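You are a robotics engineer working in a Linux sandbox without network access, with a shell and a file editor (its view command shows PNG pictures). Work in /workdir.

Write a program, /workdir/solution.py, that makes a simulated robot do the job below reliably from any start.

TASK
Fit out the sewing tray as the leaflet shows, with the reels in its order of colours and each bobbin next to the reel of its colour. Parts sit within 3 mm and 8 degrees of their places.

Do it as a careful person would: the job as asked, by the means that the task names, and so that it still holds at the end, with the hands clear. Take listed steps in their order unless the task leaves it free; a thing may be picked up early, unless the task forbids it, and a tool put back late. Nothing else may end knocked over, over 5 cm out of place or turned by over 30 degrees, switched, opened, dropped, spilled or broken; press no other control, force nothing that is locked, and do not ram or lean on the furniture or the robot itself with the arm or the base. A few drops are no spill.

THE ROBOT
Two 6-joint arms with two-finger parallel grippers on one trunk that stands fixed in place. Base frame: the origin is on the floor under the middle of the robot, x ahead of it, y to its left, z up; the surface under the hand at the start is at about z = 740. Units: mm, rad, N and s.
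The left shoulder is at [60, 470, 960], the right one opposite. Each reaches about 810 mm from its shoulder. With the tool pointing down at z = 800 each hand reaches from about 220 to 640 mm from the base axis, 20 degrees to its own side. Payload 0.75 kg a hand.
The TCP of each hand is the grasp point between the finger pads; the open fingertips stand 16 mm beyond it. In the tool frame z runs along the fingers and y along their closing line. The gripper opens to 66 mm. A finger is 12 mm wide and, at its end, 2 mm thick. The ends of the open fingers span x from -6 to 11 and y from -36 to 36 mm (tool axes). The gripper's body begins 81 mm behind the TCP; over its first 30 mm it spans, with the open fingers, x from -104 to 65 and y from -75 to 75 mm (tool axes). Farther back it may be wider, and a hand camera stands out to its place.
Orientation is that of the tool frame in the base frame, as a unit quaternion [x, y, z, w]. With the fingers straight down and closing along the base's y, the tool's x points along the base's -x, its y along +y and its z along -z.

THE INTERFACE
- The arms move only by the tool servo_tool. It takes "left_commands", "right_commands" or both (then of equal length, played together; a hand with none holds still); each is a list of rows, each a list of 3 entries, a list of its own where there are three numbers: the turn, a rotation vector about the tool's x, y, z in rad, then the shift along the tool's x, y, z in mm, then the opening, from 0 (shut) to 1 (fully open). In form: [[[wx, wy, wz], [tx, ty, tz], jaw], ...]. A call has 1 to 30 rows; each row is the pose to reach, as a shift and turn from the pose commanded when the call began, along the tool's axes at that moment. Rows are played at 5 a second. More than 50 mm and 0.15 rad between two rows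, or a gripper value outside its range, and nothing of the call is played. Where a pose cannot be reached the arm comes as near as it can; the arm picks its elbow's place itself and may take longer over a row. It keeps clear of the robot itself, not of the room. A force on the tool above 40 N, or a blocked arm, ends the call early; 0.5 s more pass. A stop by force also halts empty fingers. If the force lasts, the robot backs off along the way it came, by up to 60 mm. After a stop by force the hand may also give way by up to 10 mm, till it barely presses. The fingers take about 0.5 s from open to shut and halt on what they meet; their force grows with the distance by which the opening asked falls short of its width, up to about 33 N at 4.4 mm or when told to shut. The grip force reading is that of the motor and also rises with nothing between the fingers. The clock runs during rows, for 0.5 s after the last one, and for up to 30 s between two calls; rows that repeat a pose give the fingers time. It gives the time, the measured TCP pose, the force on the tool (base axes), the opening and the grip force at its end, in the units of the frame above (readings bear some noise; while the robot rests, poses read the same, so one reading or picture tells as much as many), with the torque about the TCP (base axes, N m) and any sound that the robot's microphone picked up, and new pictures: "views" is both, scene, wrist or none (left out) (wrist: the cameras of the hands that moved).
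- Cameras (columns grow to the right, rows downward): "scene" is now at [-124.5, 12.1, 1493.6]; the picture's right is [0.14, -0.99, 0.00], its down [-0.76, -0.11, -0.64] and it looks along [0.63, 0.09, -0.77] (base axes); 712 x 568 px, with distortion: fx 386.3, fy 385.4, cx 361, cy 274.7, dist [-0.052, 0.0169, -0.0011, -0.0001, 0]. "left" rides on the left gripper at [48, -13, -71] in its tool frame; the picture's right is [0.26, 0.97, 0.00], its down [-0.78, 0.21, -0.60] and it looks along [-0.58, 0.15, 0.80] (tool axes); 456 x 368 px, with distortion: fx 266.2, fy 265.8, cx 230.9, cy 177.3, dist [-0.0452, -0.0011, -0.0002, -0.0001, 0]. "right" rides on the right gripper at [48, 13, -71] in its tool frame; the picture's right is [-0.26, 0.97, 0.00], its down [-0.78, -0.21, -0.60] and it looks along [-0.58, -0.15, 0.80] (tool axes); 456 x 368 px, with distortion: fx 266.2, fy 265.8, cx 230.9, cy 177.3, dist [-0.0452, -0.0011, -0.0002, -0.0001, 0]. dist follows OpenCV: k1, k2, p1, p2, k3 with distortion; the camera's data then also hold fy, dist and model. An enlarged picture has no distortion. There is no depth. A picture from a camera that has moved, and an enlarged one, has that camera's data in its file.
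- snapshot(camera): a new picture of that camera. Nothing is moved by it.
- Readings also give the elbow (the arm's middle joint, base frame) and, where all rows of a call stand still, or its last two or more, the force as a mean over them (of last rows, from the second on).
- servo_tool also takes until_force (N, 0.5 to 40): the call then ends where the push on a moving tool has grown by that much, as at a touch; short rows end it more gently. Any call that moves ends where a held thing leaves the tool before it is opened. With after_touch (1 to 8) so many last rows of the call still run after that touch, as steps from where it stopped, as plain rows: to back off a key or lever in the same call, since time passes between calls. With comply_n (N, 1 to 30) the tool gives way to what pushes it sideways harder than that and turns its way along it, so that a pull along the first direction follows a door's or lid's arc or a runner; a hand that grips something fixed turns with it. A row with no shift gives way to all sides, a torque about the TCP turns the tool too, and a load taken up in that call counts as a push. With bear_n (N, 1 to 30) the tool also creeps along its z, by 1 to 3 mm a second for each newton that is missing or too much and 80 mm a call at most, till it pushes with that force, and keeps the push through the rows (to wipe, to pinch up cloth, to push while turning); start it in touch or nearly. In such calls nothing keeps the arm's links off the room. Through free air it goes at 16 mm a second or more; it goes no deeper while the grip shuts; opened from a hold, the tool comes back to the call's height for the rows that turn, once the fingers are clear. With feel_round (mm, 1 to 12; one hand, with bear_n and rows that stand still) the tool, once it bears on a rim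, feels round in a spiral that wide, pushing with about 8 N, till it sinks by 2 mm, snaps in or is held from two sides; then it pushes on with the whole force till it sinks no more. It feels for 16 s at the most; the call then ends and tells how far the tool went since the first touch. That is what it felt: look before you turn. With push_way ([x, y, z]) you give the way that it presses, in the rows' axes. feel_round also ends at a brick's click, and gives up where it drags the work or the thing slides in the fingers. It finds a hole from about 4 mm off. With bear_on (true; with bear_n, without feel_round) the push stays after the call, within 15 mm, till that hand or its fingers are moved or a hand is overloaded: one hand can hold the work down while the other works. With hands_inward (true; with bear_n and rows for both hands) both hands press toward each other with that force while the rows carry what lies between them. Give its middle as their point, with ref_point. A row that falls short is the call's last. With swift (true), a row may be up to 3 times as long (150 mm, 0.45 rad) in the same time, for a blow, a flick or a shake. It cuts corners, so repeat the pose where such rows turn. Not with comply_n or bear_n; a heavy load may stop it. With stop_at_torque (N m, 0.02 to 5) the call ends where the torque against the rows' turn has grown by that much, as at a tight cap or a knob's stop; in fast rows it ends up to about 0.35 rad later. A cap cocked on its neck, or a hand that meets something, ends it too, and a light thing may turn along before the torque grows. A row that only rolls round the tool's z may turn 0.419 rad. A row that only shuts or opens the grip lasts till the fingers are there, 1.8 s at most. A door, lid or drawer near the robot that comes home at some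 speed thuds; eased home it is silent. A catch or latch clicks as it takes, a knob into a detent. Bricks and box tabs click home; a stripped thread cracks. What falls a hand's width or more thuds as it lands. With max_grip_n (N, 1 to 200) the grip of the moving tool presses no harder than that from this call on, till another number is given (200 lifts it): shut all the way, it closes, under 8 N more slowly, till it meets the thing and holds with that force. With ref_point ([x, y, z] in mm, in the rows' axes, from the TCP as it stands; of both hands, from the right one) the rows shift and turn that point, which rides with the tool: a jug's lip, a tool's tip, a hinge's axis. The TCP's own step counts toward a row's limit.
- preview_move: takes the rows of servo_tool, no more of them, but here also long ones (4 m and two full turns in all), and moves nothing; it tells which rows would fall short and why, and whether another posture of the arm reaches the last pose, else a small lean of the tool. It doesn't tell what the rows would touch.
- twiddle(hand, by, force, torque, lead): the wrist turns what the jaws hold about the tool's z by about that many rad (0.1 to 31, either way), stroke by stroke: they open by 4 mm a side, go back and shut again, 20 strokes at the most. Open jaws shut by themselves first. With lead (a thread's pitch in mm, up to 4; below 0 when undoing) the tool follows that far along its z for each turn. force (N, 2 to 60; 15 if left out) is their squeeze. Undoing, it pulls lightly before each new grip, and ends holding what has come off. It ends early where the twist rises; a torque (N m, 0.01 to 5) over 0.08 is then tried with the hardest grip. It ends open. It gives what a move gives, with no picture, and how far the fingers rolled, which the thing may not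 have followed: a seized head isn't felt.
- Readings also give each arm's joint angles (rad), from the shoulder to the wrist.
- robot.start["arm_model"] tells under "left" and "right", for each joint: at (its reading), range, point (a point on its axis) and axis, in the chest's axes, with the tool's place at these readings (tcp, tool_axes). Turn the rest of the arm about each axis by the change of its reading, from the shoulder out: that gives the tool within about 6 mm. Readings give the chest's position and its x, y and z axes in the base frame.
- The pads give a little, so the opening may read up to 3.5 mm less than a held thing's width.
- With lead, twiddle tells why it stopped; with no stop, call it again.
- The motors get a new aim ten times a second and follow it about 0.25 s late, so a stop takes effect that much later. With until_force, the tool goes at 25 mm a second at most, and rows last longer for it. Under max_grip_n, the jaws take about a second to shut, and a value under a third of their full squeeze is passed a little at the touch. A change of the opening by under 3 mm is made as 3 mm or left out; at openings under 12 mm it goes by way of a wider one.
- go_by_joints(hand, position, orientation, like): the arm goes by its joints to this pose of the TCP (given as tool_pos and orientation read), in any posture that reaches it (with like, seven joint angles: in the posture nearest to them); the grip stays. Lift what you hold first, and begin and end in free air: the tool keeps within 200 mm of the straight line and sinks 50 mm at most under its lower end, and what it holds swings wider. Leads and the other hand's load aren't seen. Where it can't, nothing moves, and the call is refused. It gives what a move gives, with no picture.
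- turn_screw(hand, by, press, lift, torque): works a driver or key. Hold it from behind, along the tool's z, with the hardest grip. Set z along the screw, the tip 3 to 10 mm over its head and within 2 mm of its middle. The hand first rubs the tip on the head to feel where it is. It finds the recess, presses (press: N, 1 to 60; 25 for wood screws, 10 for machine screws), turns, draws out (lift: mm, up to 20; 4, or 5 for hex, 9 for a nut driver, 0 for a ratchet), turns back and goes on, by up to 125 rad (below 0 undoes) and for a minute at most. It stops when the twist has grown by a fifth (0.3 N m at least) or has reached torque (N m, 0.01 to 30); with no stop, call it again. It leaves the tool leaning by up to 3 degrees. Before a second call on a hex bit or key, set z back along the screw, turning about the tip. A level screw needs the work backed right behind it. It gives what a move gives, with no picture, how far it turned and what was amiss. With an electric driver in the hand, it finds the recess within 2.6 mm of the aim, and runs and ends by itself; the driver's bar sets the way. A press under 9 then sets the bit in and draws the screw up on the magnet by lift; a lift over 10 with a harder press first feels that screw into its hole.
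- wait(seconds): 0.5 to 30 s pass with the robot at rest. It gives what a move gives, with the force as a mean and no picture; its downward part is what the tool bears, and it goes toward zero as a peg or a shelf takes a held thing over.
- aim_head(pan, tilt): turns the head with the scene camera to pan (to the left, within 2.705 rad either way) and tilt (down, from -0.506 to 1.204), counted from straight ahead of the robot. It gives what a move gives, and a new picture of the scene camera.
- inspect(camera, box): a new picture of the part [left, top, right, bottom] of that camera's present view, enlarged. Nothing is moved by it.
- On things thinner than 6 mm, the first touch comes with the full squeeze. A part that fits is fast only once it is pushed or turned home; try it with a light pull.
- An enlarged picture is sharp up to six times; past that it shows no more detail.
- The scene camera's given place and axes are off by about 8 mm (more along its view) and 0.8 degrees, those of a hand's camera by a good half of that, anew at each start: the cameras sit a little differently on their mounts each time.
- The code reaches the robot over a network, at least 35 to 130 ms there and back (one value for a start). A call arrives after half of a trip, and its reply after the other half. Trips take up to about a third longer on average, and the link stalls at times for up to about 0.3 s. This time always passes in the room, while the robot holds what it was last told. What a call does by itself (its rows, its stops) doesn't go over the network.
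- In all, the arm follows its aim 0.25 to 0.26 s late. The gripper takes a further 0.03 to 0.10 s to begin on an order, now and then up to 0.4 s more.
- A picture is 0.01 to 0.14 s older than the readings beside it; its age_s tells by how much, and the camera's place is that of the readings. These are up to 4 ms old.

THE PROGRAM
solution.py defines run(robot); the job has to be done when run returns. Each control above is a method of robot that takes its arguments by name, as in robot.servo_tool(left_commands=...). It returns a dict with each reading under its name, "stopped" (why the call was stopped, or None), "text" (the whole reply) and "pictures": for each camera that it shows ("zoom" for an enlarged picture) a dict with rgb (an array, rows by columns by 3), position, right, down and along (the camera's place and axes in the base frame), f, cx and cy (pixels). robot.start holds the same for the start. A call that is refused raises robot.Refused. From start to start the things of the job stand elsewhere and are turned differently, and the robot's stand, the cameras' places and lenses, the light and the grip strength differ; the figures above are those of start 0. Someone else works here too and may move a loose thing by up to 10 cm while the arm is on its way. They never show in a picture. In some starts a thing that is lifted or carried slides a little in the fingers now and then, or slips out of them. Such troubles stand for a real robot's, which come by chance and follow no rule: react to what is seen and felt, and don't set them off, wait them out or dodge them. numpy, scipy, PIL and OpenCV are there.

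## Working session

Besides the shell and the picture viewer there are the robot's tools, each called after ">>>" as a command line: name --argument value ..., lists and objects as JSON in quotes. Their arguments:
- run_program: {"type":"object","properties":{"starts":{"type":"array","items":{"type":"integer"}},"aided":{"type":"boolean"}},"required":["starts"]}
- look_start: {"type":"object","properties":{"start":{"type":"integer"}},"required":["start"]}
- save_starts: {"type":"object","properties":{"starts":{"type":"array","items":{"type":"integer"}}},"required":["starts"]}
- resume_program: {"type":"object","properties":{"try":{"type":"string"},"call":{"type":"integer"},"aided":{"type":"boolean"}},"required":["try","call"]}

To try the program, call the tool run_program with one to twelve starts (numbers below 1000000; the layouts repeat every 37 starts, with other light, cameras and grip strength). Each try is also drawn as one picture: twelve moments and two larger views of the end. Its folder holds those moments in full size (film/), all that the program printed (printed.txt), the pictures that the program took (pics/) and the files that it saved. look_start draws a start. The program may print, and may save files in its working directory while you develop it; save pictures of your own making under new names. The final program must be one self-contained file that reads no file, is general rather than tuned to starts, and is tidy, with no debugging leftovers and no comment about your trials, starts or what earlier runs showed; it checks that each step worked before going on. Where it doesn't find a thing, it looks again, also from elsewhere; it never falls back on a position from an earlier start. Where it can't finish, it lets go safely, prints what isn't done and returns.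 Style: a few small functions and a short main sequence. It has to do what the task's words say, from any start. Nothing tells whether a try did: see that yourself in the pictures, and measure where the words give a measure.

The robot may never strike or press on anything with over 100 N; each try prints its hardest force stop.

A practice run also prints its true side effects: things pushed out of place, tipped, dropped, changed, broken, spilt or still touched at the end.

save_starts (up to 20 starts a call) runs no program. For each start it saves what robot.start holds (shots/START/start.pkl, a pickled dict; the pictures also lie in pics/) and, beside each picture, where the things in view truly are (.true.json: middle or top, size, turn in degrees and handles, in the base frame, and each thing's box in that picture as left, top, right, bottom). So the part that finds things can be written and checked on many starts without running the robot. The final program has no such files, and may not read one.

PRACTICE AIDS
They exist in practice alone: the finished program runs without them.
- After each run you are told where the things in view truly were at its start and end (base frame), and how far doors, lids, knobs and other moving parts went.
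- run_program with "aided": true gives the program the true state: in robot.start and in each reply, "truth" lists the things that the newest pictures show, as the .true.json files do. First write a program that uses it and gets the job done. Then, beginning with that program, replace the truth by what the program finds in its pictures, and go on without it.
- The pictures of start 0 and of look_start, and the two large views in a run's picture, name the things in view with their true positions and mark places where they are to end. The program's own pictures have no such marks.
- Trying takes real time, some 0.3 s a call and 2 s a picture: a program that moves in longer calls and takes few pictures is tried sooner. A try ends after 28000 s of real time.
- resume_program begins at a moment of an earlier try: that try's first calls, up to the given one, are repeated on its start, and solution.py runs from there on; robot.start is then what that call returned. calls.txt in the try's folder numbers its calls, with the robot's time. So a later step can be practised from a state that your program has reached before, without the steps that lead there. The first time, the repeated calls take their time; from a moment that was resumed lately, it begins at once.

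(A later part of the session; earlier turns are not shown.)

```bash
cd /workdir && cat t74.py && cat t73.py && cat exp/trace.py && cat sm.sh && cat build.sh
```

```text
"""held-part fit with a weak prior on the slide"""
from lk import *
run=sys.argv[1]; ims=[]
for n in map(int,sys.argv[2:]):
    h,T=restore(run,n); sc=h.expose(T); p=h.held; pad=h.tool()@pose(PAD); to_pad=adjoint(inverse(pad)@p.pose); k=p.local; home=h.view.pose@p.home
    for give,radii in ((1,(4,2.5)),(3,(4,2.5)),(10,(6,4,2.5,2))):
        p.local=k; prior=to_pad.T@stiffness((0.6*give,0.5,0.5*give),(0.008,0.012*give,0.008))@to_pad
        r=fit(h.view,[p],sc,[FAST,prior],radii,[h.view.pose,home],4); print(n,give,r.support.round(2),(to_pad@twist(inverse(home)@p.pose)).round(3),'sd',np.sqrt(np.diag(to_pad@np.linalg.inv(r.knowledge[0])@to_pad.T)).round(3)[[0,2,4]])
        if give!=3: c=h.view.project(p.centre()).astype(int); ims.append(overlay(h.view,[p],sc,4)[max(4*(c[1]-60),0):4*(c[1]+60),4*(c[0]-60):4*(c[0]+60)])
sheet(ims,4,size=(400,400))
"""upright against lying merits of one part in a saved survey"""
from sv import *
import sys
run,n,name=sys.argv[1],int(sys.argv[2]),sys.argv[3]
v,T=survey_of(run,n); f=Finder.find; ims=[]
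def find(self,group,*a,**k):
    r=f(self,group,*a,**k)
    if group[0].name==name and r[1] is not None:
        b=group[0]; b.pose=r[1]; print(name,round(r[0],2),r[1][:3,3].round(1),'lies' if lies(r[1]) else 'up')
        c=v.project(b.centre()).astype(int); im=overlay(v,[b],[b],4); ims.append(im[4*(c[1]-35):4*(c[1]+35),4*(c[0]-35):4*(c[0]+35)])
    return r
Finder.find=find; T.update(v); sheet(ims,2,size=(400,400))
import pickle, time, os, traceback
np.set_printoptions(precision=2, suppress=True, linewidth=220)
class TR:
    n=0; calls=0; t0=time.time(); out=open('trace.txt','w'); table=None; hands=[]; stop=None; truth=None; merits=[]
def tr(*a):
    print('[%d %ds]'%(TR.calls,time.time()-TR.t0),*a,file=TR.out,flush=True)
def fmt(t): return ' '.join('%.1f'%x for x in t[:3])+' | '+' '.join('%.0f'%(1000*x) for x in t[3:])
def _state(hand,table):
    pic=dict(hand.picture); pic['rgb']=cv2.imencode('.png',pic['rgb'])[1]
    return dict(side=hand.side,pic=pic,view=hand.view.pose,mount=hand.mount,q=hand.q,aim=hand.aim,width=hand.width,errors=hand.errors.copy(),spread=hand.spread.copy(),
                poses=[b.pose for b in table.bodies],names=[b.name for b in table.bodies],held=hand.held and table.bodies.index(hand.held),taken=hand.held and hand.held.home,
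                carriers=[table.bodies.index(b.carrier) if isinstance(b.carrier,Body) else None for b in table.bodies],truth=TR.truth)
def _wrap(owner,name):
    def deco(g):
        f=getattr(owner,name) if not isinstance(owner,dict) else owner[name]
        h=lambda *a,**k:g(f,*a,**k)
        owner.__setitem__(name,h) if isinstance(owner,dict) else setattr(owner,name,h)
    return deco
@_wrap(Hand,'look')
def _(f,self,table,*a,**k):
    self.expose(table); TR.n+=1; before=self.tool(); s0=_state(self,table); r=f(self,table,*a,**k); s1=_state(self,table); del s1['pic']
    pickle.dump((s0,s1),open('look%03d.pkl'%TR.n,'wb'))
    tr('  look',TR.n,self.side[0],'corr',fmt(twist(inverse(before)@self.tool())),' '.join('%s:%.2f'%(b.name[:3]+b.name.split()[-1][0],s) for b,s in r.items())); return r
@_wrap(Hand,'look_at_held')
def _(f,self,table,*a,**k):
    r=f(self,table,*a,**k); pad=self.tool()@pose(PAD)
    tr('  held %.2f'%r,fmt(twist(inverse(pad)@self.held.pose@inverse(self.view.pose@self.held.home)@pad))); return r
@_wrap(globals(),'reach')
def _(f,hand,table,target,*a,**k):
    c=TR.calls; f(hand,table,target,*a,**k); tr('  reach',TR.calls-c,'miss %.1f'%hand.miss(target),fmt(np.r_[apply(hand.tool(),PAD)-apply(target,PAD),twist(inverse(target)@hand.tool())[3:]]),'run-in',TR.runin,'w',hand.width)
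@_wrap(globals(),'descent_to')
def _(f,hand,table,tool):
    d=f(hand,table,tool); TR.runin=round(hand.tool(d[0])[2,3]-tool[2,3]); return d
@_wrap(Landing,'look')
def _(f,self,*a,**k):
    r=f(self,*a,**k); h=self.hand; tr('    LAND',self.part.name,'h %.1f'%self.height(),'err',fmt(twist(inverse(self.pose())@self.part.pose)),'F',np.round(h.reply[h.side+'_wrist_force']).astype(int),_true(self)); return r
@_wrap(globals(),'release')
def _(f,l):
    try: f(l)
    finally: tr('    RELEASED',l.part.name,fmt(twist(inverse(l.pose())@l.part.pose)),l.part.seated())
@_wrap(Finder,'merit')
def _(f,self,body,*a):
    m=f(self,body,*a); TR.merits.append('%s:%.2f'%(body.name[:3]+body.name.split()[-1][0],m)); return m
@_wrap(globals(),'presence')
def _(f,view,body,scene):
    m=f(view,body,scene); TR.merits.append('%s:p%.2f'%(body.name[:3]+body.name.split()[-1][0],m))
    if view.f<400: tr('  presence %.2f'%m,body.name)
    return m
@_wrap(Table,'update')
def _(f,self,view,*a,**k):
    TR.merits=[]; before=[b.pose for b in self.bodies]; pickle.dump(_bodies(self),open('before%03d.pkl'%TR.n,'wb')); f(self,view,*a,**k); tr('UPDATE',' '.join(TR.merits))
    for b,at in zip(self.bodies,before):
        if norm(b.pose-at)>1.5 and not b.carrier: tr('   moved',b.name,fmt(twist(at)),'->',fmt(twist(b.pose)),'LOST' if b.lost else '')
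def _bodies(table):
    return dict(poses=[b.pose for b in table.bodies],names=[b.name for b in table.bodies],carriers=[table.bodies.index(b.carrier) if isinstance(b.carrier,Body) else None for b in table.bodies],lost=[b.lost for b in table.bodies],camera=table.head_error)
@_wrap(globals(),'plan')
def _(f,hands,table,part,*a,**k):
    if TR.stop and TR.stop(part): raise SystemExit
    t0=time.time(); L=f(hands,table,part,*a,**k); tr('PLAN',part.name,L[0].side,'tilt %.0f'%np.degrees(np.arctan2(-L[1][2,0],-L[1][2,2])),'cost %.1f'%(time.time()-t0),'grip',apply(L[1],PAD),'from',part.pose[:3,3],'' if L[2] is None else 'VIA %s'%L[2][:2,3]); return L
@_wrap(Trouble,'__init__')
def _(f,self,*a):
    f(self,*a); tr('TROUBLE',*a)
class Spy:
    def __init__(s,robot): s.r=robot; s.start=robot.start; s.Refused=robot.Refused; s.log=[]
    def __getattr__(s,name):
        def call(**k):
            TR.calls+=1; r=getattr(s.r,name)(**k)
            s.log.append((name,k,{a:b for a,b in r.items() if a not in('pictures',)}))
            if 'truth' in r: TR.truth=r['truth']
            if r.get('stopped'): tr('STOPPED',name,r['stopped'],'|',r['text'][:300].replace('\n',' '))
            if 'sound' in r: tr('SOUND',r['sound'])
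            return r
        return call
@_wrap(globals(),'panorama')
def _(f,*a,**k):
    v=f(*a,**k); TR.n+=1; cv2.imwrite('survey%03d.jpg'%TR.n,v.rgb[...,::-1].clip(0,255).astype(np.uint8),[cv2.IMWRITE_JPEG_QUALITY,96]); pickle.dump((v.f,v.middle,v.pose),open('survey%03d.pkl'%TR.n,'wb')); tr('survey',TR.n); return v
_run=run
def run(robot):
    spy=Spy(robot)
    try: _run(spy)
    except SystemExit: pass
    except Exception: tr(traceback.format_exc()); print(traceback.format_exc()[-300:])
    try: _check(spy)
    except Exception: tr(traceback.format_exc())
    pickle.dump(spy.log,open('calls.pkl','wb')); tr('END')
def _true(l):
    if not TR.truth: return ''
    T=[t for t in TR.truth if t['name']=='sewing tray']
    if not T: return ''
    T=upright(*T[0]['centre'][:2],740,np.radians(T[0]['yaw'])); want=(inverse(l.table.tray.pose)@l.part.pose)[:3,3]
    o=[(apply(inverse(T),t['centre']),t['tilt']) for t in TR.truth if t['name'].split()[-1]==l.part.name.split()[-1]]
    if not o: return ''
    c,t=min(o,key=lambda x:norm(x[0][:2]-want[:2]))
    return 'TRUE %s tilt %d'%((c-(l.part.goal()@l.part.twins(np.eye(4))[0]@pose(l.part.middle))[:3,3]*0-apply(inverse(l.table.tray.pose)@l.part.goal(),l.part.middle)).round(1),t)
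@_wrap(Landing,'true_up')
def _(f,self):
    g=self.hand.grip(); f(self); tr('    TRUEUP change',fmt(twist(g@inverse(self.hand.grip()))),'total',fmt(twist(self.first_grip@inverse(self.hand.grip()))),_true(self))
@_wrap(Landing,'attempt')
def _(f,self):
    tr('    ATTEMPT',self.part.name,self.shift); r=f(self); tr('    RESULT',self.part.name,r,_true(self)); return r
@_wrap(Hand,'look_at_tray')
def _(f,self,table):
    b=table.tray.pose; r=f(self,table)
    if not r or norm(b-table.tray.pose)>1e-6: tr('    TRAYLOOK',r,fmt(twist(inverse(b)@table.tray.pose)))
    return r

@_wrap(globals(),'survey')
def _(f,*a,**k):
    TR.table=f(*a,**k); return TR.table
@_wrap(globals(),'draw_tray')
def _(f,hands,table,*d):
    b=table.tray.pose; tr('PULL',d[-1]); f(hands,table,*d); tr('PULLED',fmt(twist(table.tray.pose)-twist(b)))
def _check(robot):
    if 'truth' not in robot.start or not TR.table: return
    T=TR.table; r=robot.aim_head(pan=0,tilt=0.8); v=View(r['pictures']['scene']); v.pose=v.pose@T.head_error; seen=list(r['truth'])
    for pan in np.arange(0.5,1.7,0.07):
        new=robot.aim_head(pan=float(pan*np.sign(T.tray.pose[1,0])),tilt=0.8)['truth']; seen+=new
        if any('needle' in t['name'] for t in new) and any('thimble' in t['name'] for t in new) and any('ribbon' in t['name'] for t in seen): break
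    pickle.dump(seen,open('endtruth.pkl','wb'))
    t=[t for t in seen if t['name']=='sewing tray'][0]; tray=upright(*t['centre'][:2],740,np.radians(t['yaw'])); out=[]; worst=0
    if abs(yaw_of(inverse(tray)@T.tray.pose))>2: tray=tray@upright(0,0,0,np.pi)
    for p in T.parts:
        seat=p.seat if p.base is T.tray else p.base.seat@p.seat; want=apply(seat,p.middle); key=p.name.split()
        c=[(apply(inverse(tray),t['centre'])-want,t) for t in seen if key[-1] in t['name']]
        if not c: out.append(p.name+':unseen'); continue
        d,t=min(c,key=lambda x:norm(x[0])); e=norm(d[:2]); worst=max(worst,e)
        turn=(t['yaw']-np.degrees(yaw_of(tray@seat))+180/p.sides)%(360/p.sides)-180/p.sides if p.sides<ROUND else 0
        if e>1.3 or abs(d[2])>1.2 or t['tilt']>1 or abs(turn)>2: out.append('%s:%.1f,%.1f,%.1f t%d y%.0f'%(p.name,*d,t['tilt'],turn))
    tr('CHECK worst %.1f'%worst,'; '.join(out))
#!/bin/bash
# sm.sh RUN: one summary per start
for d in runs/$1_start*/; do echo "== ${d:5} $(grep -h CHECK $d/trace.txt | sed 's/ t0 y0//g; s/[a-z ]*:unseen;*//g' | cut -d' ' -f3- | cut -c1-${2:-60}) att $(grep -c ATTEMPT $d/trace.txt) legs $(grep -c PLAN $d/trace.txt)"; grep -h "TROUBLE\|SOUND\|Traceback" $d/trace.txt | cut -c1-110 | head -8; done
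#!/bin/bash
# usage: build.sh [extra files appended after src/*.py]
cd /workdir
python3 - "$@" <<'PY'
import glob,sys
parts=[open(f).read().strip('\n') for f in sorted(glob.glob('src/[0-9]*.py'))+sys.argv[1:]]
open('solution.py','w').write('\n\n\n'.join(parts)+'\n')
PY
python3 -c "import ast;ast.parse(open('/workdir/solution.py').read())" && wc -l solution.py
```

```bash
cd /workdir && cp -r src old/src_c11 && cat src/80_handling.py src/90_main.py
```

```text
# ---------------------------------------------------------------- handling

DITHER = 0.6 * np.array([(0, 0), (0, 0), (1, 0), (-1, 0), (0, 1), (0, -1), (2, 0), (-2, 0)])


def travel(hand, table, q):
    if hand.adrift:
        hand.resync(hand.q)
    hand.follow(way_to(hand, table, q))
    hand.eagerness = 0.9


def reach(hand, table, tool, tolerance, tries=3):
    """Comes down on a pose of the tool, and again while it is missed by too much."""
    descent = descent_to(hand, table, tool)
    for tried in range(tries):
        height = max(hand.tool()[2, 3], hand.tool(descent[0])[2, 3]) - tool[2, 3]
        hand.swoop(hand.posture(raised(tool, height), 1 + 0.2 * height), descent)
        if hand.miss(tool) < tolerance * (1 + 0.06 * tried):
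            break


def parked(side, loaded=False):
    """A posture out of the way, with room around the hand if it holds something."""
    return joints_for(side, pose((400 if loaded else 300, 560 * SIDE[side], 1050), (0, np.pi, 0)))


def park(hand, table):
    if norm(hand.q - parked(hand.side, hand.held)) > 0.2:
        travel(hand, table, parked(hand.side, hand.held))


def make_way(hands, table, chosen):
    for hand in hands:
        hand.doubt(0.6)
        if hand is not chosen:
            park(hand, table)


def calibrate(hand, table):
    """Looks at the tray with the wrist turned three ways, to learn the arm's errors."""
    toward, views = (table.tray.centre() - shoulder(hand.side))[:2], 0
    spot = shoulder(hand.side)[:2] + unit(toward) * min(540, norm(toward) - 110)
    hand.forget()
    for roll, tilt, height in ((0, 0.0, 150), (1.1, 0.2, 140), (-2.6, 0.6, 135)):
        tool = (upright(*spot, TABLE + height, np.arctan2(toward[1], toward[0])) @ pose(turn=(0, np.pi - tilt, 0))
                @ pose(turn=(0, 0, roll * SIDE[hand.side])))
        travel(hand, table, hand.joints(tool))
        views += hand.look(table).get(table.tray, 0) > 0.3
    if views < 2:
        raise Trouble('the tray is not where it should be')
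    hand.calibrated = True


def sight(hand, table, part, support=0.0):
    """Makes sure that the hand's camera shows a part in its place, by this share of its edges or by its colours."""
    seen = hand.look(table).get(part, 0)
    if seen < 0.4 and presence(hand.view, part, table.bodies + hand.fingers) < (0.35 if seen < support else -0.25):
        part.refuted.append(part.pose)
        raise Trouble('it is not where it should be')


def pick(hand, table, part, grip):
    hand.opening, lift = best_opening(table, part, part.pose @ grip), lift_for(part, part.pose)
    travel(hand, table, vantage(hand, table, part.pose @ grip, lift))
    sight(hand, table, part, 0.3)
    above = part.corners()[:, 2].max() + 14 - apply(part.pose @ grip, PAD)[2]
    reach(hand, table, raised(part.pose @ grip, above), 3)
    sight(hand, table, part, 0.2)
    for _ in range(3):
        reach(hand, table, part.pose @ grip, 1.5, 2)
        sight(hand, table, part)
        if hand.miss(part.pose @ grip) < 1.8:
            break
    hand.set_jaws(0, part.squeeze)
    if not max(part.width - 5, 2) < hand.width < part.width + 2.5:
        raise Trouble('the fingers did not close on it')
    hand.look(table)
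    hand.take(part, grip)
    hand.follow(hand.plumb(hand.tool(), 0, lift))
    hand.look_at_held(table)


class Landing:
    """Where the held part is to come down: on its seat, or on a spot of the table."""

    def __init__(self, hand, table, spot=None):
        self.hand, self.table, self.part, self.spot = hand, table, hand.held, spot
        at = self.part.goal() if spot is None else spot
        costs, tools = ratings(hand, self.part, at, hand.grip()[None], 2, table.others(self.part), slack=1.2)
        self.cost, self.twin = costs[0], inverse(at) @ tools[0] @ inverse(hand.grip())
        self.entry, self.first_grip, self.shift = self.part.entry if spot is None else 0, hand.grip(), np.zeros(2)

    def pose(self):
        return (self.part.goal() if self.spot is None else self.spot) @ self.twin

    def tool(self, height=0.0):
        return pose((*self.shift, height)) @ self.pose() @ self.hand.grip()

    def misses(self):
        """How far the two ends of the part's foot are from their places."""
        foot = np.array([(x, 0, 0) for x in (self.part.low[0], self.part.high[0])])
        return apply(self.part.pose, foot) - apply(self.pose(), foot)

    def height(self):
        return self.misses()[:, 2].max()

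    def is_down(self):
        """A divider that is caught by one end pivots in the fingers, so it is judged by its height under them."""
        if not self.part.flat:
            return self.height() < (3.5 if self.part.long else 5.5)
        shares = 0.5 + np.array([-0.5, 0.5]) * apply(self.first_grip, PAD)[0] / self.part.high[0]
        return shares @ self.misses()[:, 2] < min(0.6 * self.part.entry * shares.min(), 4) and self.height() < 9

    def look(self, touched=False):
        """Corrects the poses of hand and part. Before the part has touched anything, the tray must be in sight."""
        if not self.entry:
            self.hand.look(self.table)
        else:
            self.hand.doubt(1.2 * touched)
            if not self.hand.look_at_tray(self.table) and not touched:
                raise Trouble('the tray is not where it should be')
        self.hand.look_at_held(self.table)

    def true_up(self):
        """Rests a divider on the rim beside its slots, which levels it in the fingers and tells how it is held."""
        hand, part = self.hand, self.part
        beside = self.pose() @ pose((0, 8 * np.sign(apply(inverse(self.pose()), shoulder(hand.side))[1]), self.entry))
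        line = beside @ self.first_grip
        reach(hand, self.table, raised(line, 16), 3)
        for start, depth in ((16, -7), (-7, -12), (-12, -17)):
            hand.follow(hand.plumb(line, start, depth)[1:])
            if hand.tool()[2, 3] - line[2, 3] > depth + 4:
                break
        hand.doubt(1)
        hand.look(self.table)
        at = hand.tool() @ inverse(self.first_grip)
        part.pose = at @ pose((0, 0, beside[2, 3] - at[2, 3]), (0, at[2, 0], 0))
        part.home = part.local
        hand.slacken()
        hand.follow(hand.plumb(hand.tool(), 0, 16))
        self.look()

    def line_up(self, height, tolerance):
        """Brings the part to a height over its place."""
        for _ in range(3):
            reach(self.hand, self.table, self.tool(height), tolerance, 4)
            self.look(touched=height < self.entry)
            if self.hand.miss(self.tool(height)) < 1.45 * tolerance:
                break

    def engage(self):
        """Lets a close-fitting part into the mouth of its seat, sliding it round on the rim where it catches."""
        hand, height, depth = self.hand, self.entry + (7 if self.part.long else 4), self.entry - 6
        self.line_up(height, 0.9)
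        for radius in (0,) if self.part.flat else (0, 0.8, 1.5):
            circle = [pose((radius * np.cos(a), radius * np.sin(a), 0)) for a in np.arange(8) * np.pi / 4] + [np.eye(4)]
            hand.follow(hand.plumb(self.tool(), height, depth)[1:]
                        + [hand.posture(step @ self.tool(depth)) for step in circle if radius])
            self.look(touched=True)
            self.shift, height = (self.shift - 0.6 * self.misses()[:, :2].mean(0)).clip(-2.5, 2.5), depth
            if self.height() < self.entry - 3.5:
                return True
        return False

    def lower(self):
        """Lowers the part straight on from where the arm is aimed; tells whether it has come down."""
        hand = self.hand
        for press in (self.height() + 1.5, 4, 4):
            before = self.height()
            hand.follow(hand.plumb(hand.tool(hand.asked), 0, -press)[1:])
            self.look(touched=True)
            if not 1.5 < self.height() < min(8, before - 0.7):
                break
        return self.is_down()

    def attempt(self):
        """One try at setting the part down from just above; where it fails, the part is drawn out again."""
        hand = self.hand
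        if self.entry and self.part.flat:
            self.true_up()
        if self.entry and self.part.play < 2:
            down = self.engage() and self.lower()
            hand.slacken()
        else:
            self.line_up(3, 1.0 if self.entry else 3)
            down = self.lower()
        if not down:
            hand.follow(hand.plumb(hand.tool(), 0, max(self.entry + 16 - self.misses()[:, 2].min(), 5)))
            hand.doubt(1)
            self.look()
        return down


def place(landing):
    hand, table, part = landing.hand, landing.table, landing.part
    if np.isinf(landing.cost):
        raise Trouble('it cannot be set down as it is held')
    travel(hand, table, hand.posture(landing.tool(lift_for(part, landing.pose())), 20))
    landing.look()
    reach(hand, table, landing.tool(landing.entry + 14), 2.5)
    landing.look()
    for dither in DITHER:
        landing.shift = 0.6 * landing.shift + dither
        if landing.attempt():
            return release(landing)
    raise Trouble('it does not go in')


def release(landing):
    hand, table, part, at = landing.hand, landing.table, landing.part, landing.pose()
    opening, grip = best_opening(table, part, hand.tool()), hand.grip()
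    if not landing.entry or part.play > 1:
        at = pose((part.pose - at)[:3, 3] * (1, 1, 0)) @ at
    hand.let_go().pose = at
    part.ride(part.base if landing.entry else None)
    hand.set_jaws(opening)
    hand.look(table)
    lift = lift_for(part, at)
    tool = pose((apply(part.pose @ grip, PAD) - apply(hand.tool(), PAD)) * (1, 1, 0)) @ hand.tool()
    hand.follow(hand.plumb(tool, 2, lift) + [vantage(hand, table, tool, lift)])
    sight(hand, table, part)
    if part.play > 2 and norm((part.pose - part.goal())[:3, 3]) > 1.4 + 0.1 * part.legs:
        part.ride(None)


def carry(hands, table, part):
    """Takes a part one leg further on its way to its seat."""
    (hand, grip, spot), fallen = plan(hands, table, part), lies(part.pose)
    make_way(hands, table, hand)
    part.tried.append(grip)
    part.legs += 1
    pick(hand, table, part, grip)
    place(Landing(hand, table, spot))
    if spot is not None:
        part.tried.pop()
    if fallen:
        take_stock(hands, table, sought=part)


def draw_tray(hands, table, hand, grip, distance):
    """Draws the tray toward the robot by its near wall."""
    tray = table.tray
    make_way(hands, table, hand)
    hand.opening = 20
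    travel(hand, table, hand.posture(raised(tray.pose @ grip, 70), 20))
    if not hand.look_at_tray(table):
        raise Trouble('the tray is not where it should be')
    for height in (30, 0):
        reach(hand, table, raised(tray.pose @ grip, height), 2)
        hand.look(table)
    hand.set_jaws(0)
    if not 5 < hand.width < 12:
        raise Trouble('the fingers did not close on the tray')
    table.pulls, before, aim = table.pulls + 1, hand.tool(), hand.tool(hand.asked)
    hand.follow([hand.posture(pose((-step, 0, 0)) @ aim) for step in np.linspace(0, distance, 10)])
    tray.pose = pose((hand.tool() - before)[:3, 3] * (1, 1, 0)) @ tray.pose
    take_stock(hands, table)


def withdraw(hand, table):
    """Takes the hand, with what it holds, out of wherever it is and parks it."""
    if not hand.held and hand.opening == 0:
        hand.set_jaws(min(max(hand.width + 8, 14), OPEN))
    lowest = hand.held.corners()[:, 2].min() if hand.held else apply(hand.tool(), PAD)[2]
    if lowest < TABLE + HOVER - 10:
        hand.follow(hand.plumb(hand.tool(), 0, TABLE + HOVER - lowest))
    park(hand, table)


def take_stock(hands, table, sought=None):
    """Clears the view and looks over the whole table, with a fresh search for one part if that is given."""
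    for hand in hands:
        for _ in range(3):
            try:
                withdraw(hand, table)
                break
            except MISHAPS as trouble:
                print(f'{hand.side} hand: {trouble}')
        hand.doubt(2)
    if sought:
        sought.lose()
    survey(hands[0].robot, table)


def unload(hand, table):
    """Sets down on the table what a hand still holds, upright if it can, and else anyhow."""
    part = hand.held
    hand.look_at_held(table)
    landings = [Landing(hand, table, spot) for spot in free_spots(table, part, NEAR_SPOTS + FAR_SPOTS)]
    landing = min(landings, key=lambda landing: landing.cost + 20 * lies(landing.spot))
    if part.failures < 7 and np.isfinite(landing.cost):
        return place(landing)
    spot = min((landing.spot[:3, 3] for landing in landings), key=lambda spot: norm(spot - shoulder(hand.side)))
    tool = pose((*spot[:2], TABLE + HOVER + 30), (0, np.pi, 0))
    travel(hand, table, hand.posture(tool, 20))
    try:
        hand.follow(hand.plumb(tool, 0, -min(HOVER + 12, part.corners()[:, 2].min() - TABLE)), until_force=25)
    finally:
        if hand.held:
            hand.let_go().lose()
        hand.set_jaws(OPEN)
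    raise Trouble('it was set down anyhow')
# ---------------------------------------------------------------- the job

def advance(hands, table, part):
    """Does the next thing that it takes to get a part seated."""
    for hand in hands:
        if hand.held:
            return unload(hand, table)
    for hand in hands:
        if not hand.calibrated:
            make_way(hands, table, hand)
            calibrate(hand, table)
    distance = wanted_pull(hands, table, part)
    hold = distance and plan_pull(hands, table)
    if hold:
        draw_tray(hands, table, *hold, distance)
    else:
        carry(hands, table, part)


def fit_out(hands, table):
    """Seats the parts step by step, till a look over the table finds none left that can be seated."""
    checked = False
    while True:
        part = next((hand.held for hand in hands if hand.held), None) or next_part(hands, table)
        if part and part.failures < 9:
            try:
                checked = False
                advance(hands, table, part)
                continue
            except MISHAPS as trouble:
                part.failures += 1
                print(f'{part.name}: {trouble}')
                for hand in hands:
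                    hand.calibrated &= part.failures != 3
        elif checked:
            return
        take_stock(hands, table)
        checked = True


def run(robot):
    hands = [Hand(robot, side) for side in SIDE]
    for hand in hands:
        hand.resync(parked(hand.side))
    table = survey(robot)
    if not table:
        print('Not done: the tray, the rack and the leaflet were not all found')
        return
    fit_out(hands, table)
    print('Not done:', ', '.join(part.name for part in table.parts if not part.seated()) or 'nothing')
```

```bash
cd /workdir && cat src/50_finding.py src/55_table.py && cat lk.py
```

```text
# ---------------------------------------------------------------- finding things with the head camera

def panorama(robot, pan, tilt, f=1250):
    """One sharp picture of the table, joined from enlarged pieces of the head camera's view."""
    whole = View(robot.aim_head(pan=pan, tilt=tilt)['pictures']['scene'])
    view, piece = copy.copy(whole), whole.size * whole.f / f - 4
    view.f, view.size, view.middle = f, whole.size * (3, 2), whole.size * (1.5, 1) - (0, 0.03 * f)

    def warped(image, source, flags=cv2.INTER_LINEAR):
        zoom = f / source.f
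        return cv2.warpAffine(image, np.c_[np.eye(2) * zoom, view.middle - zoom * source.middle],
                              tuple(map(int, view.size)), flags=flags)

    coarse = warped(whole.rgb, whole)
    view.rgb = coarse.copy()
    for place in itertools.product((-1, 0, 1), (-0.5, 0.5)):
        centre = whole.middle + piece * place + (0, 0.03 * whole.f)
        frame = [int(edge) for edge in np.r_[centre - piece / 2 - 2, centre + piece / 2 + 3]]
        tile = View(robot.inspect(camera='scene', box=frame)['pictures']['zoom'])
        inside = warped(np.ones(tile.rgb.shape[:2], np.float32), tile) > 0.999
        sharp = warped(tile.rgb, tile)[inside]
        view.rgb[inside] = sharp * coarse[inside].mean(0, float) / sharp.mean(0, float)
    even_light(view)
    return view


def bare_table(view):
    """Where a coarse picture shows the table alone: the smooth patches that have its colour in good part."""
    seen = tones(view.rgb / view.gain)
    change = norm(cv2.morphologyEx(seen, cv2.MORPH_GRADIENT, np.ones((3, 3))), axis=2)
    ahead = view.on_level(np.stack(np.meshgrid(*map(np.arange, view.size)), -1), TABLE)[..., 0]
    smooth = (change < 0.1) & (norm(seen, axis=2) < 0.5) & (ahead > 0) & (ahead < 920)
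    _, patches = cv2.connectedComponents(smooth.astype(np.uint8), connectivity=4)
    return (np.bincount(patches.ravel(), (norm(seen, axis=2) < 0.2).ravel()) > 600)[patches] & (patches > 0)


def even_light(view):
    """Takes the picture's brightness from the table, and evens out the patches of sun and shade on it."""
    grid = np.stack(np.meshgrid(np.linspace(270, 700, 30), np.linspace(-500, 500, 60), TABLE), -1)
    usual = np.median(sample(view.rgb, view.project(grid[:, :, 0])), (0, 1))
    view.gain = usual / COLOURS['table']
    coarse = shrunk(view, 8)
    bare = np.repeat(bare_table(coarse)[..., None], 3, 2).astype(np.float32)
    total, weight = (cv2.GaussianBlur(image, (0, 0), 5) + 0.02 for image in (bare * coarse.rgb / usual, bare))
    view.rgb /= cv2.resize(total / weight, view.rgb.shape[1::-1])


def shrunk(view, factor):
    small = copy.copy(view)
    small.size, small.f, small.middle = view.size // factor, view.f / factor, (view.middle + 0.5) / factor - 0.5
    width, height = small.size
    small.rgb = cv2.resize(view.rgb[:height * factor, :width * factor], (width, height), interpolation=cv2.INTER_AREA)
    small.kept = {}
    return small


def window_of(view, bodies):
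    """The corners of the part of the picture that the bodies can cover."""
    pixels = view.project(np.concatenate([body.corners() for body in bodies]))
    return np.floor(pixels.min(0)).astype(int), np.ceil(pixels.max(0)).astype(int) + 1


def sketch(view, bodies, low, high):
    """The tones that the model has in a part of the picture, and which body is seen there."""
    grid = np.stack(np.meshgrid(*map(np.arange, low, high)), -1)
    _, colour, which = cast(view, grid.reshape(-1, 2), bodies)
    return view.expects(colour).reshape(*grid.shape[:2], 3), which.reshape(grid.shape[:2])


def cut(image, low, high):
    """A part of an image; what lies outside it is zero."""
    shift = np.array([[1, 0, -low[0]], [0, 1, -low[1]]], float)
    return cv2.warpAffine(image, shift, tuple(map(int, high - low)), flags=cv2.INTER_NEAREST)


def turned(T, angle, about):
    """A pose turned about the vertical through a point."""
    return pose(about, (0, 0, angle)) @ pose(-np.asarray(about)) @ T


def on_table(body, shift, turn):
    """The stiffness of a body that can only slide and turn about the vertical."""
    axes = np.kron(np.eye(2), body.pose[:3, :3])
    return axes.T @ stiffness((shift, shift, 0), (0, 0, turn)) @ axes


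def follow_push(view, body, scene):
    """Seeks a body close to where it was; gives the share of it that is seen at the best place."""
    shifts, turns = np.linspace(-12, 12, 13), np.linspace(-0.09, 0.09, 13)
    pushes = [upright(x, y, 0, turn) for x, y, turn in itertools.product(shifts, shifts, turns)]
    body.pose = best_pose(view, body, scene, body.pose @ pushes, 2.5)
    return fit(view, [body], scene, [FAST, on_table(body, 3, 0.015)], (7, 4, 2.5)).support[0]


class Finder:
    """Explains a picture of the whole table thing by thing. A group is a body and what rides on it."""

    def __init__(self, view):
        self.view, self.known = view, []
        self.levels = {factor: shrunk(view, factor) for factor in (2, 4, 8)}
        self.seen = {factor: tones(level.rgb / view.gain) for factor, level in self.levels.items()}
        self.unexplained = {factor: dot(seen, seen) for factor, seen in self.seen.items()}

    def keep_to_table(self):
        """Takes all that lies beyond the table's edges as explained; gives points on the table's outline."""
        bare = bare_table(self.levels[8]).astype(np.uint8)
        outline = np.concatenate(cv2.findContours(bare, cv2.RETR_EXTERNAL, cv2.CHAIN_APPROX_SIMPLE)[0])
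        top = cv2.fillConvexPoly(np.zeros(bare.shape, np.float32), cv2.convexHull(outline), 1)
        for image in self.unexplained.values():
            image *= cv2.resize(top, image.shape[::-1])
        return self.levels[8].on_level(outline[:, 0], TABLE)[:, :2]

    def accept(self, group):
        self.known += group
        for (factor, level), body in itertools.product(self.levels.items(), group):
            low, high = (corner.clip(0, level.size) for corner in window_of(level, [body]))
            if (high > low).all():
                expected, _ = sketch(level, self.known, low, high)
                window = np.s_[low[1]:high[1], low[0]:high[0]]
                left = self.seen[factor][window] - expected
                self.unexplained[factor][window] = np.minimum(self.unexplained[factor][window], dot(left, left))

    def guesses(self, group, rests, spots):
        """The poses near some spots at which the group's colours would explain most, best first."""
        body, found = group[0], []
        factor = 8 if body.reach > 60 else 4 if body.reach > 20 else 2
        level = self.levels[factor]
        for spot, rest in itertools.product(spots, rests):
            body.pose = upright(*spot) @ rest
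            centre, (low, high) = body.centre(), window_of(level, group)
            around = level.project(centre + 70 * np.array([(1, 1, 0), (-1, 1, 0), (1, -1, 0), (-1, -1, 0)]))
            reach = np.abs(around - level.project(centre)).max(0).astype(int)
            there, free = (cut(image[factor], low - reach, high + reach) for image in (self.seen, self.unexplained))
            if (free > 0.1).sum() < 0.08 * np.prod(high - low):
                continue
            expected, which = sketch(level, group, low, high)
            mask, energy = (which >= 0).astype(np.float32), (expected ** 2).sum() + 1e-6
            misfit = (cv2.matchTemplate(dot(there, there), mask, cv2.TM_CCORR) + energy
                      - 2 * cv2.matchTemplate(there, expected, cv2.TM_CCORR))
            score = (np.minimum(cv2.matchTemplate(free, mask, cv2.TM_CCORR), energy) - misfit) / energy
            shift = np.unravel_index(score.argmax(), score.shape)[::-1] - reach
            found.append((score.max(), pose(level.on_level(level.project(centre) + shift, centre[2]) - centre) @ body.pose))
        chosen = []
        for score, at in sorted(found, key=lambda f: -f[0]):
            if score > -0.1 and sum(norm(apply(at, body.middle) - apply(c, body.middle)) < 15 for c in chosen) < 2:
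                chosen.append(at)
        return chosen

    def likeness(self, group, others):
        """How well the colours fit where the group stands, from 0 to 1."""
        factor = 4 if group[0].reach > 60 else 2
        low, high = window_of(self.levels[factor], group)
        expected, which = sketch(self.levels[factor], group + others, low, high)
        own = (which >= 0) & (which < len(group))
        off = (cut(self.seen[factor], low, high) - expected)[own]
        return max(0, 1 - (off ** 2).sum() / ((expected[own] ** 2).sum() + 1e-6)) * own.any()

    def settle(self, group, at):
        """Fits the group near a guess; gives its merit and pose."""
        body, scene = group[0], group + self.known
        body.pose = at
        search(self.levels[2], [body], scene, 7, mover=body)
        centre = body.centre()
        body.pose = pose(self.view.on_level(self.view.project(centre), apply(at, body.middle)[2]) - centre) @ body.pose
        radii = (10, 6, 4, 3) if body.reach > 35 else (5, 3)
        result = fit(self.view, [body], scene, [FAST, on_table(body, 12, 0.1)], radii)
        return result.support[0] * np.sqrt(self.likeness(group, self.known)), body.pose

    def merit(self, body, scene, freedom):
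        """How well a body is seen where it is thought to be."""
        known = body.local
        support = fit(self.view, [body], scene, [FAST, freedom], (3, 2.5)).support[0]
        merit, body.local = support * np.sqrt(self.likeness([body], [b for b in scene if b is not body])), known
        return merit

    def find(self, group, rests, spots, turns=1, enough=0.6):
        """Searches the table for a group, trying so many turns of each guess; gives the best merit and pose."""
        best = 0, None
        for guess in self.guesses(group, rests, spots)[:8]:
            centre = apply(guess, group[0].middle)
            tries = [self.settle(group, turned(guess, 2 * np.pi * i / turns, centre)) for i in range(turns)]
            best = max([best] + tries, key=lambda f: f[0])
            if best[0] > enough:
                break
        return best

    def place(self, group, rests, spots, turns=1, enough=0.6):
        """Finds a group and takes it as explained."""
        merit, at = self.find(group, rests, spots, turns, enough)
        if merit < 0.5 * enough:
            raise Trouble(f'the {group[0].name} is not to be seen')
        group[0].pose = at
        self.accept(group)
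# ---------------------------------------------------------------- what stands on the table

def grid(xs, half):
    return list(itertools.product(xs, range(-half, half + 1, 130)))


HEAD_AIMS = ((0.0, 0.8), (0.3, 0.85), (-0.3, 0.85))
EVERYWHERE = grid(range(250, 900, 130), 650)
TRUNK = Body('trunk', [box((-200, 187), (-600, 600), (0, 850), 'finger')]
             + [Round(95, 850, 1250, 'finger', shoulder(side)[:2]) for side in SIDE], np.eye(4))


def colour_order(view, leaflet):
    """The threads in the order in which the leaflet's view from above shows reels and bobbins."""
    ring = 3.3 * np.array([(0, np.cos(a), np.sin(a)) for a in np.arange(8) * np.pi / 4])
    spots = np.array([[(0, -70 - 15.1 * i, s) for s in (58, 31)] for i in range(5)])
    points = (spots[:, :, None] + ring).reshape(5, -1, 3)
    inks, best = unit(tones(0.7 * np.array([COLOURS[t] for t in THREADS])) - tones(COLOURS['steel'] / 2)), (-9, None)
    for shift in itertools.product([0], range(-4, 5, 2), range(-4, 5, 2)):
        seen = np.median(sample(view.softened(0.7)[1], view.project(apply(leaflet.pose, points + shift))), axis=1)
        fits = (seen - tones(COLOURS['steel'] / 2)) @ inks.T
        best = max([best] + [(fits[range(5), order].sum(), order) for order in itertools.permutations(range(5))])
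    return [THREADS[i] for i in best[1]]


class Table:
    """The tray, its parts in the leaflet's order and what else stands about, each where it was last seen."""

    def __init__(self, view):
        self.tray, self.rack = Body('tray', tray_solids()), Body('rack', rack_solids(), np.eye(4))
        self.leaflet = Body('leaflet', leaflet_solids())
        self.tape = Body('tape', [box((-10, 10), (-500, 500), (0, 0.05), 'tape')])
        given, self.pulls = view.pose, 0
        self.aim_camera(view)
        finder = Finder(view)
        finder.accept([self.tray])
        self.find_leaflet(finder)
        outline = finder.keep_to_table()
        self.sides, front = ConvexHull(outline[outline[:, 0] < 800]).equations, outline[:, 0].min()
        finder.place([self.tape], yaws(1), grid([front + 20], 260), enough=0.3)
        beyond = Body('beyond', [box((-300, front - 8), (-900, 900), (0, 0.05), 'finger')], upright(0, 0))
        self.backdrop = [self.leaflet, self.tape, beyond]
        self.steps = make_steps(self.tray, colour_order(view, self.leaflet))
        self.parts = sum(self.steps, [])
        for divider, groove in zip(self.parts, GROOVES):
            divider.pose = groove
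            divider.ride(self.rack)
        finder.place([self.rack] + self.parts[:3], yaws(36, 2 * np.pi), grid([300, 430], 260))
        self.bodies = [self.tray, self.rack] + self.backdrop + self.parts
        for part in sorted(self.parts[3:], key=lambda p: -p.reach):
            self.seek(finder, part)
        loose = [self.tray, self.rack] + [part for part in self.parts[3:] if not part.lost]
        fit(view, loose, self.bodies, [stiffness(4, 0.006)] + [on_table(body, 5, 0.03) for body in loose], (3, 2.5))
        self.head_error = inverse(given) @ view.pose

    def aim_camera(self, view):
        """Finds the tray, and by its known size on the table where the head camera truly is."""
        tray, given = self.tray, view.pose
        Finder(view).place([tray], yaws(18), grid([400, 530, 660], 260), turns=2, enough=0.4)
        found = []
        for at in (tray.pose, stepped(tray.pose, np.r_[np.zeros(5), np.pi])):
            view.pose, tray.pose = given, at
            result = fit(view, [tray], [tray], [stiffness((6, 6, 12), 0.012), on_table(tray, 20, 0.05)], (8, 6, 4, 3))
            found.append((result.support[0], view.pose, tray.pose))
        _, view.pose, tray.pose = max(found, key=lambda f: f[0])

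    def find_leaflet(self, finder):
        """Finds the leaflet by its edges, since its paper may look like the wall."""
        leaflet, scene, guesses, found = self.leaflet, [self.leaflet] + finder.known, [], []
        for spot, yaw in itertools.product(grid([690, 770], 260), (-0.12, -0.04, 0.04, 0.12)):
            leaflet.pose = upright(*spot, TABLE, yaw) @ pose(turn=(0, 0.51, 0))
            guesses.append((search(finder.levels[4], [leaflet], scene, 21, mover=leaflet), leaflet.pose))
        for _, at in sorted(guesses, key=lambda f: -f[0])[:6]:
            foot = finder.view.on_level(finder.view.project(at[:3, 3]), TABLE)
            finder.settle([leaflet], pose(foot - at[:3, 3]) @ at)
            found.append((fit(finder.view, [leaflet], scene, [FAST, on_table(leaflet, 5, 0.03)], (3,)).support[0], leaflet.pose))
        support, leaflet.pose = max(found, key=lambda f: f[0])
        if support < 0.25:
            raise Trouble('the leaflet is not to be seen')
        finder.accept([leaflet])

    def margin(self, points):
        """How far inside the table's edges the points are."""
        return -(points[..., :2] @ self.sides[:, :2].T + self.sides[:, 2]).max(-1)

    def group(self, body):
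        return [body] + [other for other in self.bodies if other.rides_on(body)]

    def others(self, part):
        """What the hand and this part must keep clear of."""
        return [body for body in self.bodies if body not in self.group(part) and body.high[2] > 1] + [TRUNK]

    def pinned(self, body):
        """Whether a body cannot move against the tray."""
        return body is self.tray or body.rides_on(self.tray) and body.play < 1

    def freedom(self, body):
        """The stiffness with which a picture may correct a body's pose."""
        if body is self.tray:
            return FAST
        if body.rides_on(self.tray):
            return on_table(body, 0.1 + 0.35 * body.play, 0.008 * body.play)
        return on_table(body, 2, 1.5 / body.reach)

    def update(self, view):
        """Checks each thing against a new picture from the head, and searches for those that are not there."""
        view.pose = view.pose @ self.head_error
        finder = Finder(view)
        finder.accept([self.tape, self.leaflet])
        finder.keep_to_table()
        for base in (self.tray, self.rack):
            group, known = self.group(base), base.pose
            found = [finder.settle(group, known)]
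            if found[0][0] < 0.35:
                rests = [upright(0, 0, 0, yaw_of(known) + turn) for turn in np.arange(-0.9, 0.91, 0.15)]
                found.append(finder.find(group, rests, known[:2, 3] + 90 * np.array(grid((-130, 0, 130), 130)) / 130))
            base.pose = max(found, key=lambda f: f[0])[1]
            finder.accept([base])
        about = sorted((part for part in self.parts if not isinstance(part.carrier, View)), key=lambda part: -part.reach)
        doubtful = [part for part in about if part.lost or not self.confirms(finder, part)]
        finder.accept([part for part in about if part not in doubtful])
        for part in doubtful:
            known = part.carrier, part.local
            there = not part.lost and presence(finder.levels[2], part, self.bodies) > -0.6 * part.seated()
            if not self.seek(finder, part, part.on_side(24)) and there:
                (part.carrier, part.local), part.lost = known, False
                finder.accept([part])

    def seek(self, finder, part, fallen=()):
        """Searches table, tray and rack for a part, upright or in other ways; tells whether it was found."""
        part.lose()
        found = [finder.find([part], part.headings(), EVERYWHERE, part.turns), finder.find([part], fallen, EVERYWHERE, 2, 0.8)]
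        for i, (merit, at) in enumerate(found):
            if merit and (np.abs(apply(inverse(self.tray.pose) @ at, part.middle)) < self.tray.high)[:2].all():
                found[i] = finder.settle([part], raised(at, FLOOR))
        for at in self.rack.pose @ GROOVES if part.flat else ():
            if all(norm((other.pose - at)[:3, 3]) > 20 for other in self.parts if other is not part):
                found.append(finder.settle([part], at))
        part.lose()
        ranked = [(merit - 0.12 * lies(at) - 0.2 * part.refutations(at), at) for merit, at in found if merit > 0.3]
        if ranked:
            part.pose, part.lost = max(ranked, key=lambda f: f[0])[1], False
            finder.accept([part])
        return not part.lost

    def confirms(self, finder, part):
        """Whether a picture from the head shows a part where it is thought to be."""
        if not finder.view.shows(finder.view.project(part.centre())):
            return True
        if not part.rides_on(self.tray):
            return not part.refutations(part.pose) and finder.merit(part, self.bodies, self.freedom(part)) > 0.3
        known = part.local
        if part.play < 2 or follow_push(finder.view, part, self.bodies) < 0.5 or norm((part.local - known)[:3, 3]) < 1.9:
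            part.local = known
        return presence(finder.levels[2], part, self.bodies) > -0.3


def survey(robot, table=None):
    """Finds the things on the table, or finds them again; turns the head other ways while some are missing."""
    for aim in HEAD_AIMS:
        try:
            if table:
                table.update(panorama(robot, *aim))
            table = table or Table(panorama(robot, *aim))
            if not any(part.lost for part in table.parts):
                break
        except MISHAPS as trouble:
            print(trouble)
    return table
"""lk.py RUN n1 n2 ... : overlays of saved looks (n = after, -n = before, rn = raw)"""
from core import *
import sys
def restore(run,n,after=True):
    s0,s1=pickle.load(open(f'/workdir/runs/{run}/look{n:03d}.pkl','rb')); s=s1 if after else s0
    pic=dict(s0['pic']); pic['rgb']=cv2.imdecode(pic['rgb'],1)
    T=Table.__new__(Table); T.tray,T.rack,T.leaflet=Body('tray',tray_solids()),Body('rack',rack_solids()),Body('leaflet',leaflet_solids()); T.tape=Body('tape',[box((-10,10),(-500,500),(0,0.05),'tape')])
    T.parts=sum(make_steps(T.tray,THREADS),[])
    T.backdrop=[T.leaflet,T.tape,Body('beyond',[box((-300,220),(-900,900),(0,.05),'finger')],upright(0,0))]; T.sides=np.array([(-1,0,230.),(0,1,-600),(0,-1,-600)])
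    T.bodies=[T.tray,T.rack]+T.backdrop+T.parts; pool=list(T.bodies); B=[]
    for name,at in zip(s['names'],s['poses']):
        b=next(b for b in pool if b.name==name); pool.remove(b); b.pose=at; B.append(b)
    for b,c in zip(B,s['carriers']):
        if c is not None: b.ride(B[c])
    h=Hand.__new__(Hand); h.side,h.q,h.width,h.errors,h.spread,h.mount,h.picture,h.taken=s['side'],s['q'],s['width'],s['errors'].copy(),s['spread'].copy(),s['mount'],pic,s['taken']
    h.view=View(pic,s['view']); h.fingers=[Body('finger',finger_solids(k),np.eye(4)) for k in(-1,1)]; h.show_fingers(); h.held=None
    if s['held']: h.held=B[s['held']]; h.held.ride(h.view); h.held.home=h.taken
    return h,T
if __name__=='__main__':
    ims=[]
    for a in sys.argv[2:]:
        h,T=restore(sys.argv[1],abs(int(a.strip('r'))),a[0]!='-'); sc=h.expose(T)
        im=overlay(h.view,[b for b in sc if b not in T.backdrop],sc,2) if a[0]!='r' else cv2.resize((h.view.rgb/h.view.gain.mean()*1.15).clip(0,255).astype(np.uint8),None,fx=2,fy=2,interpolation=cv2.INTER_CUBIC)
        cv2.putText(im,a,(5,25),0,0.9,(255,255,0),2); ims.append(im)
    n=len(ims); sheet(ims,2 if n<=4 else 3,size=(800,650) if n<=2 else (700,565) if n<=4 else (600,485))
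```

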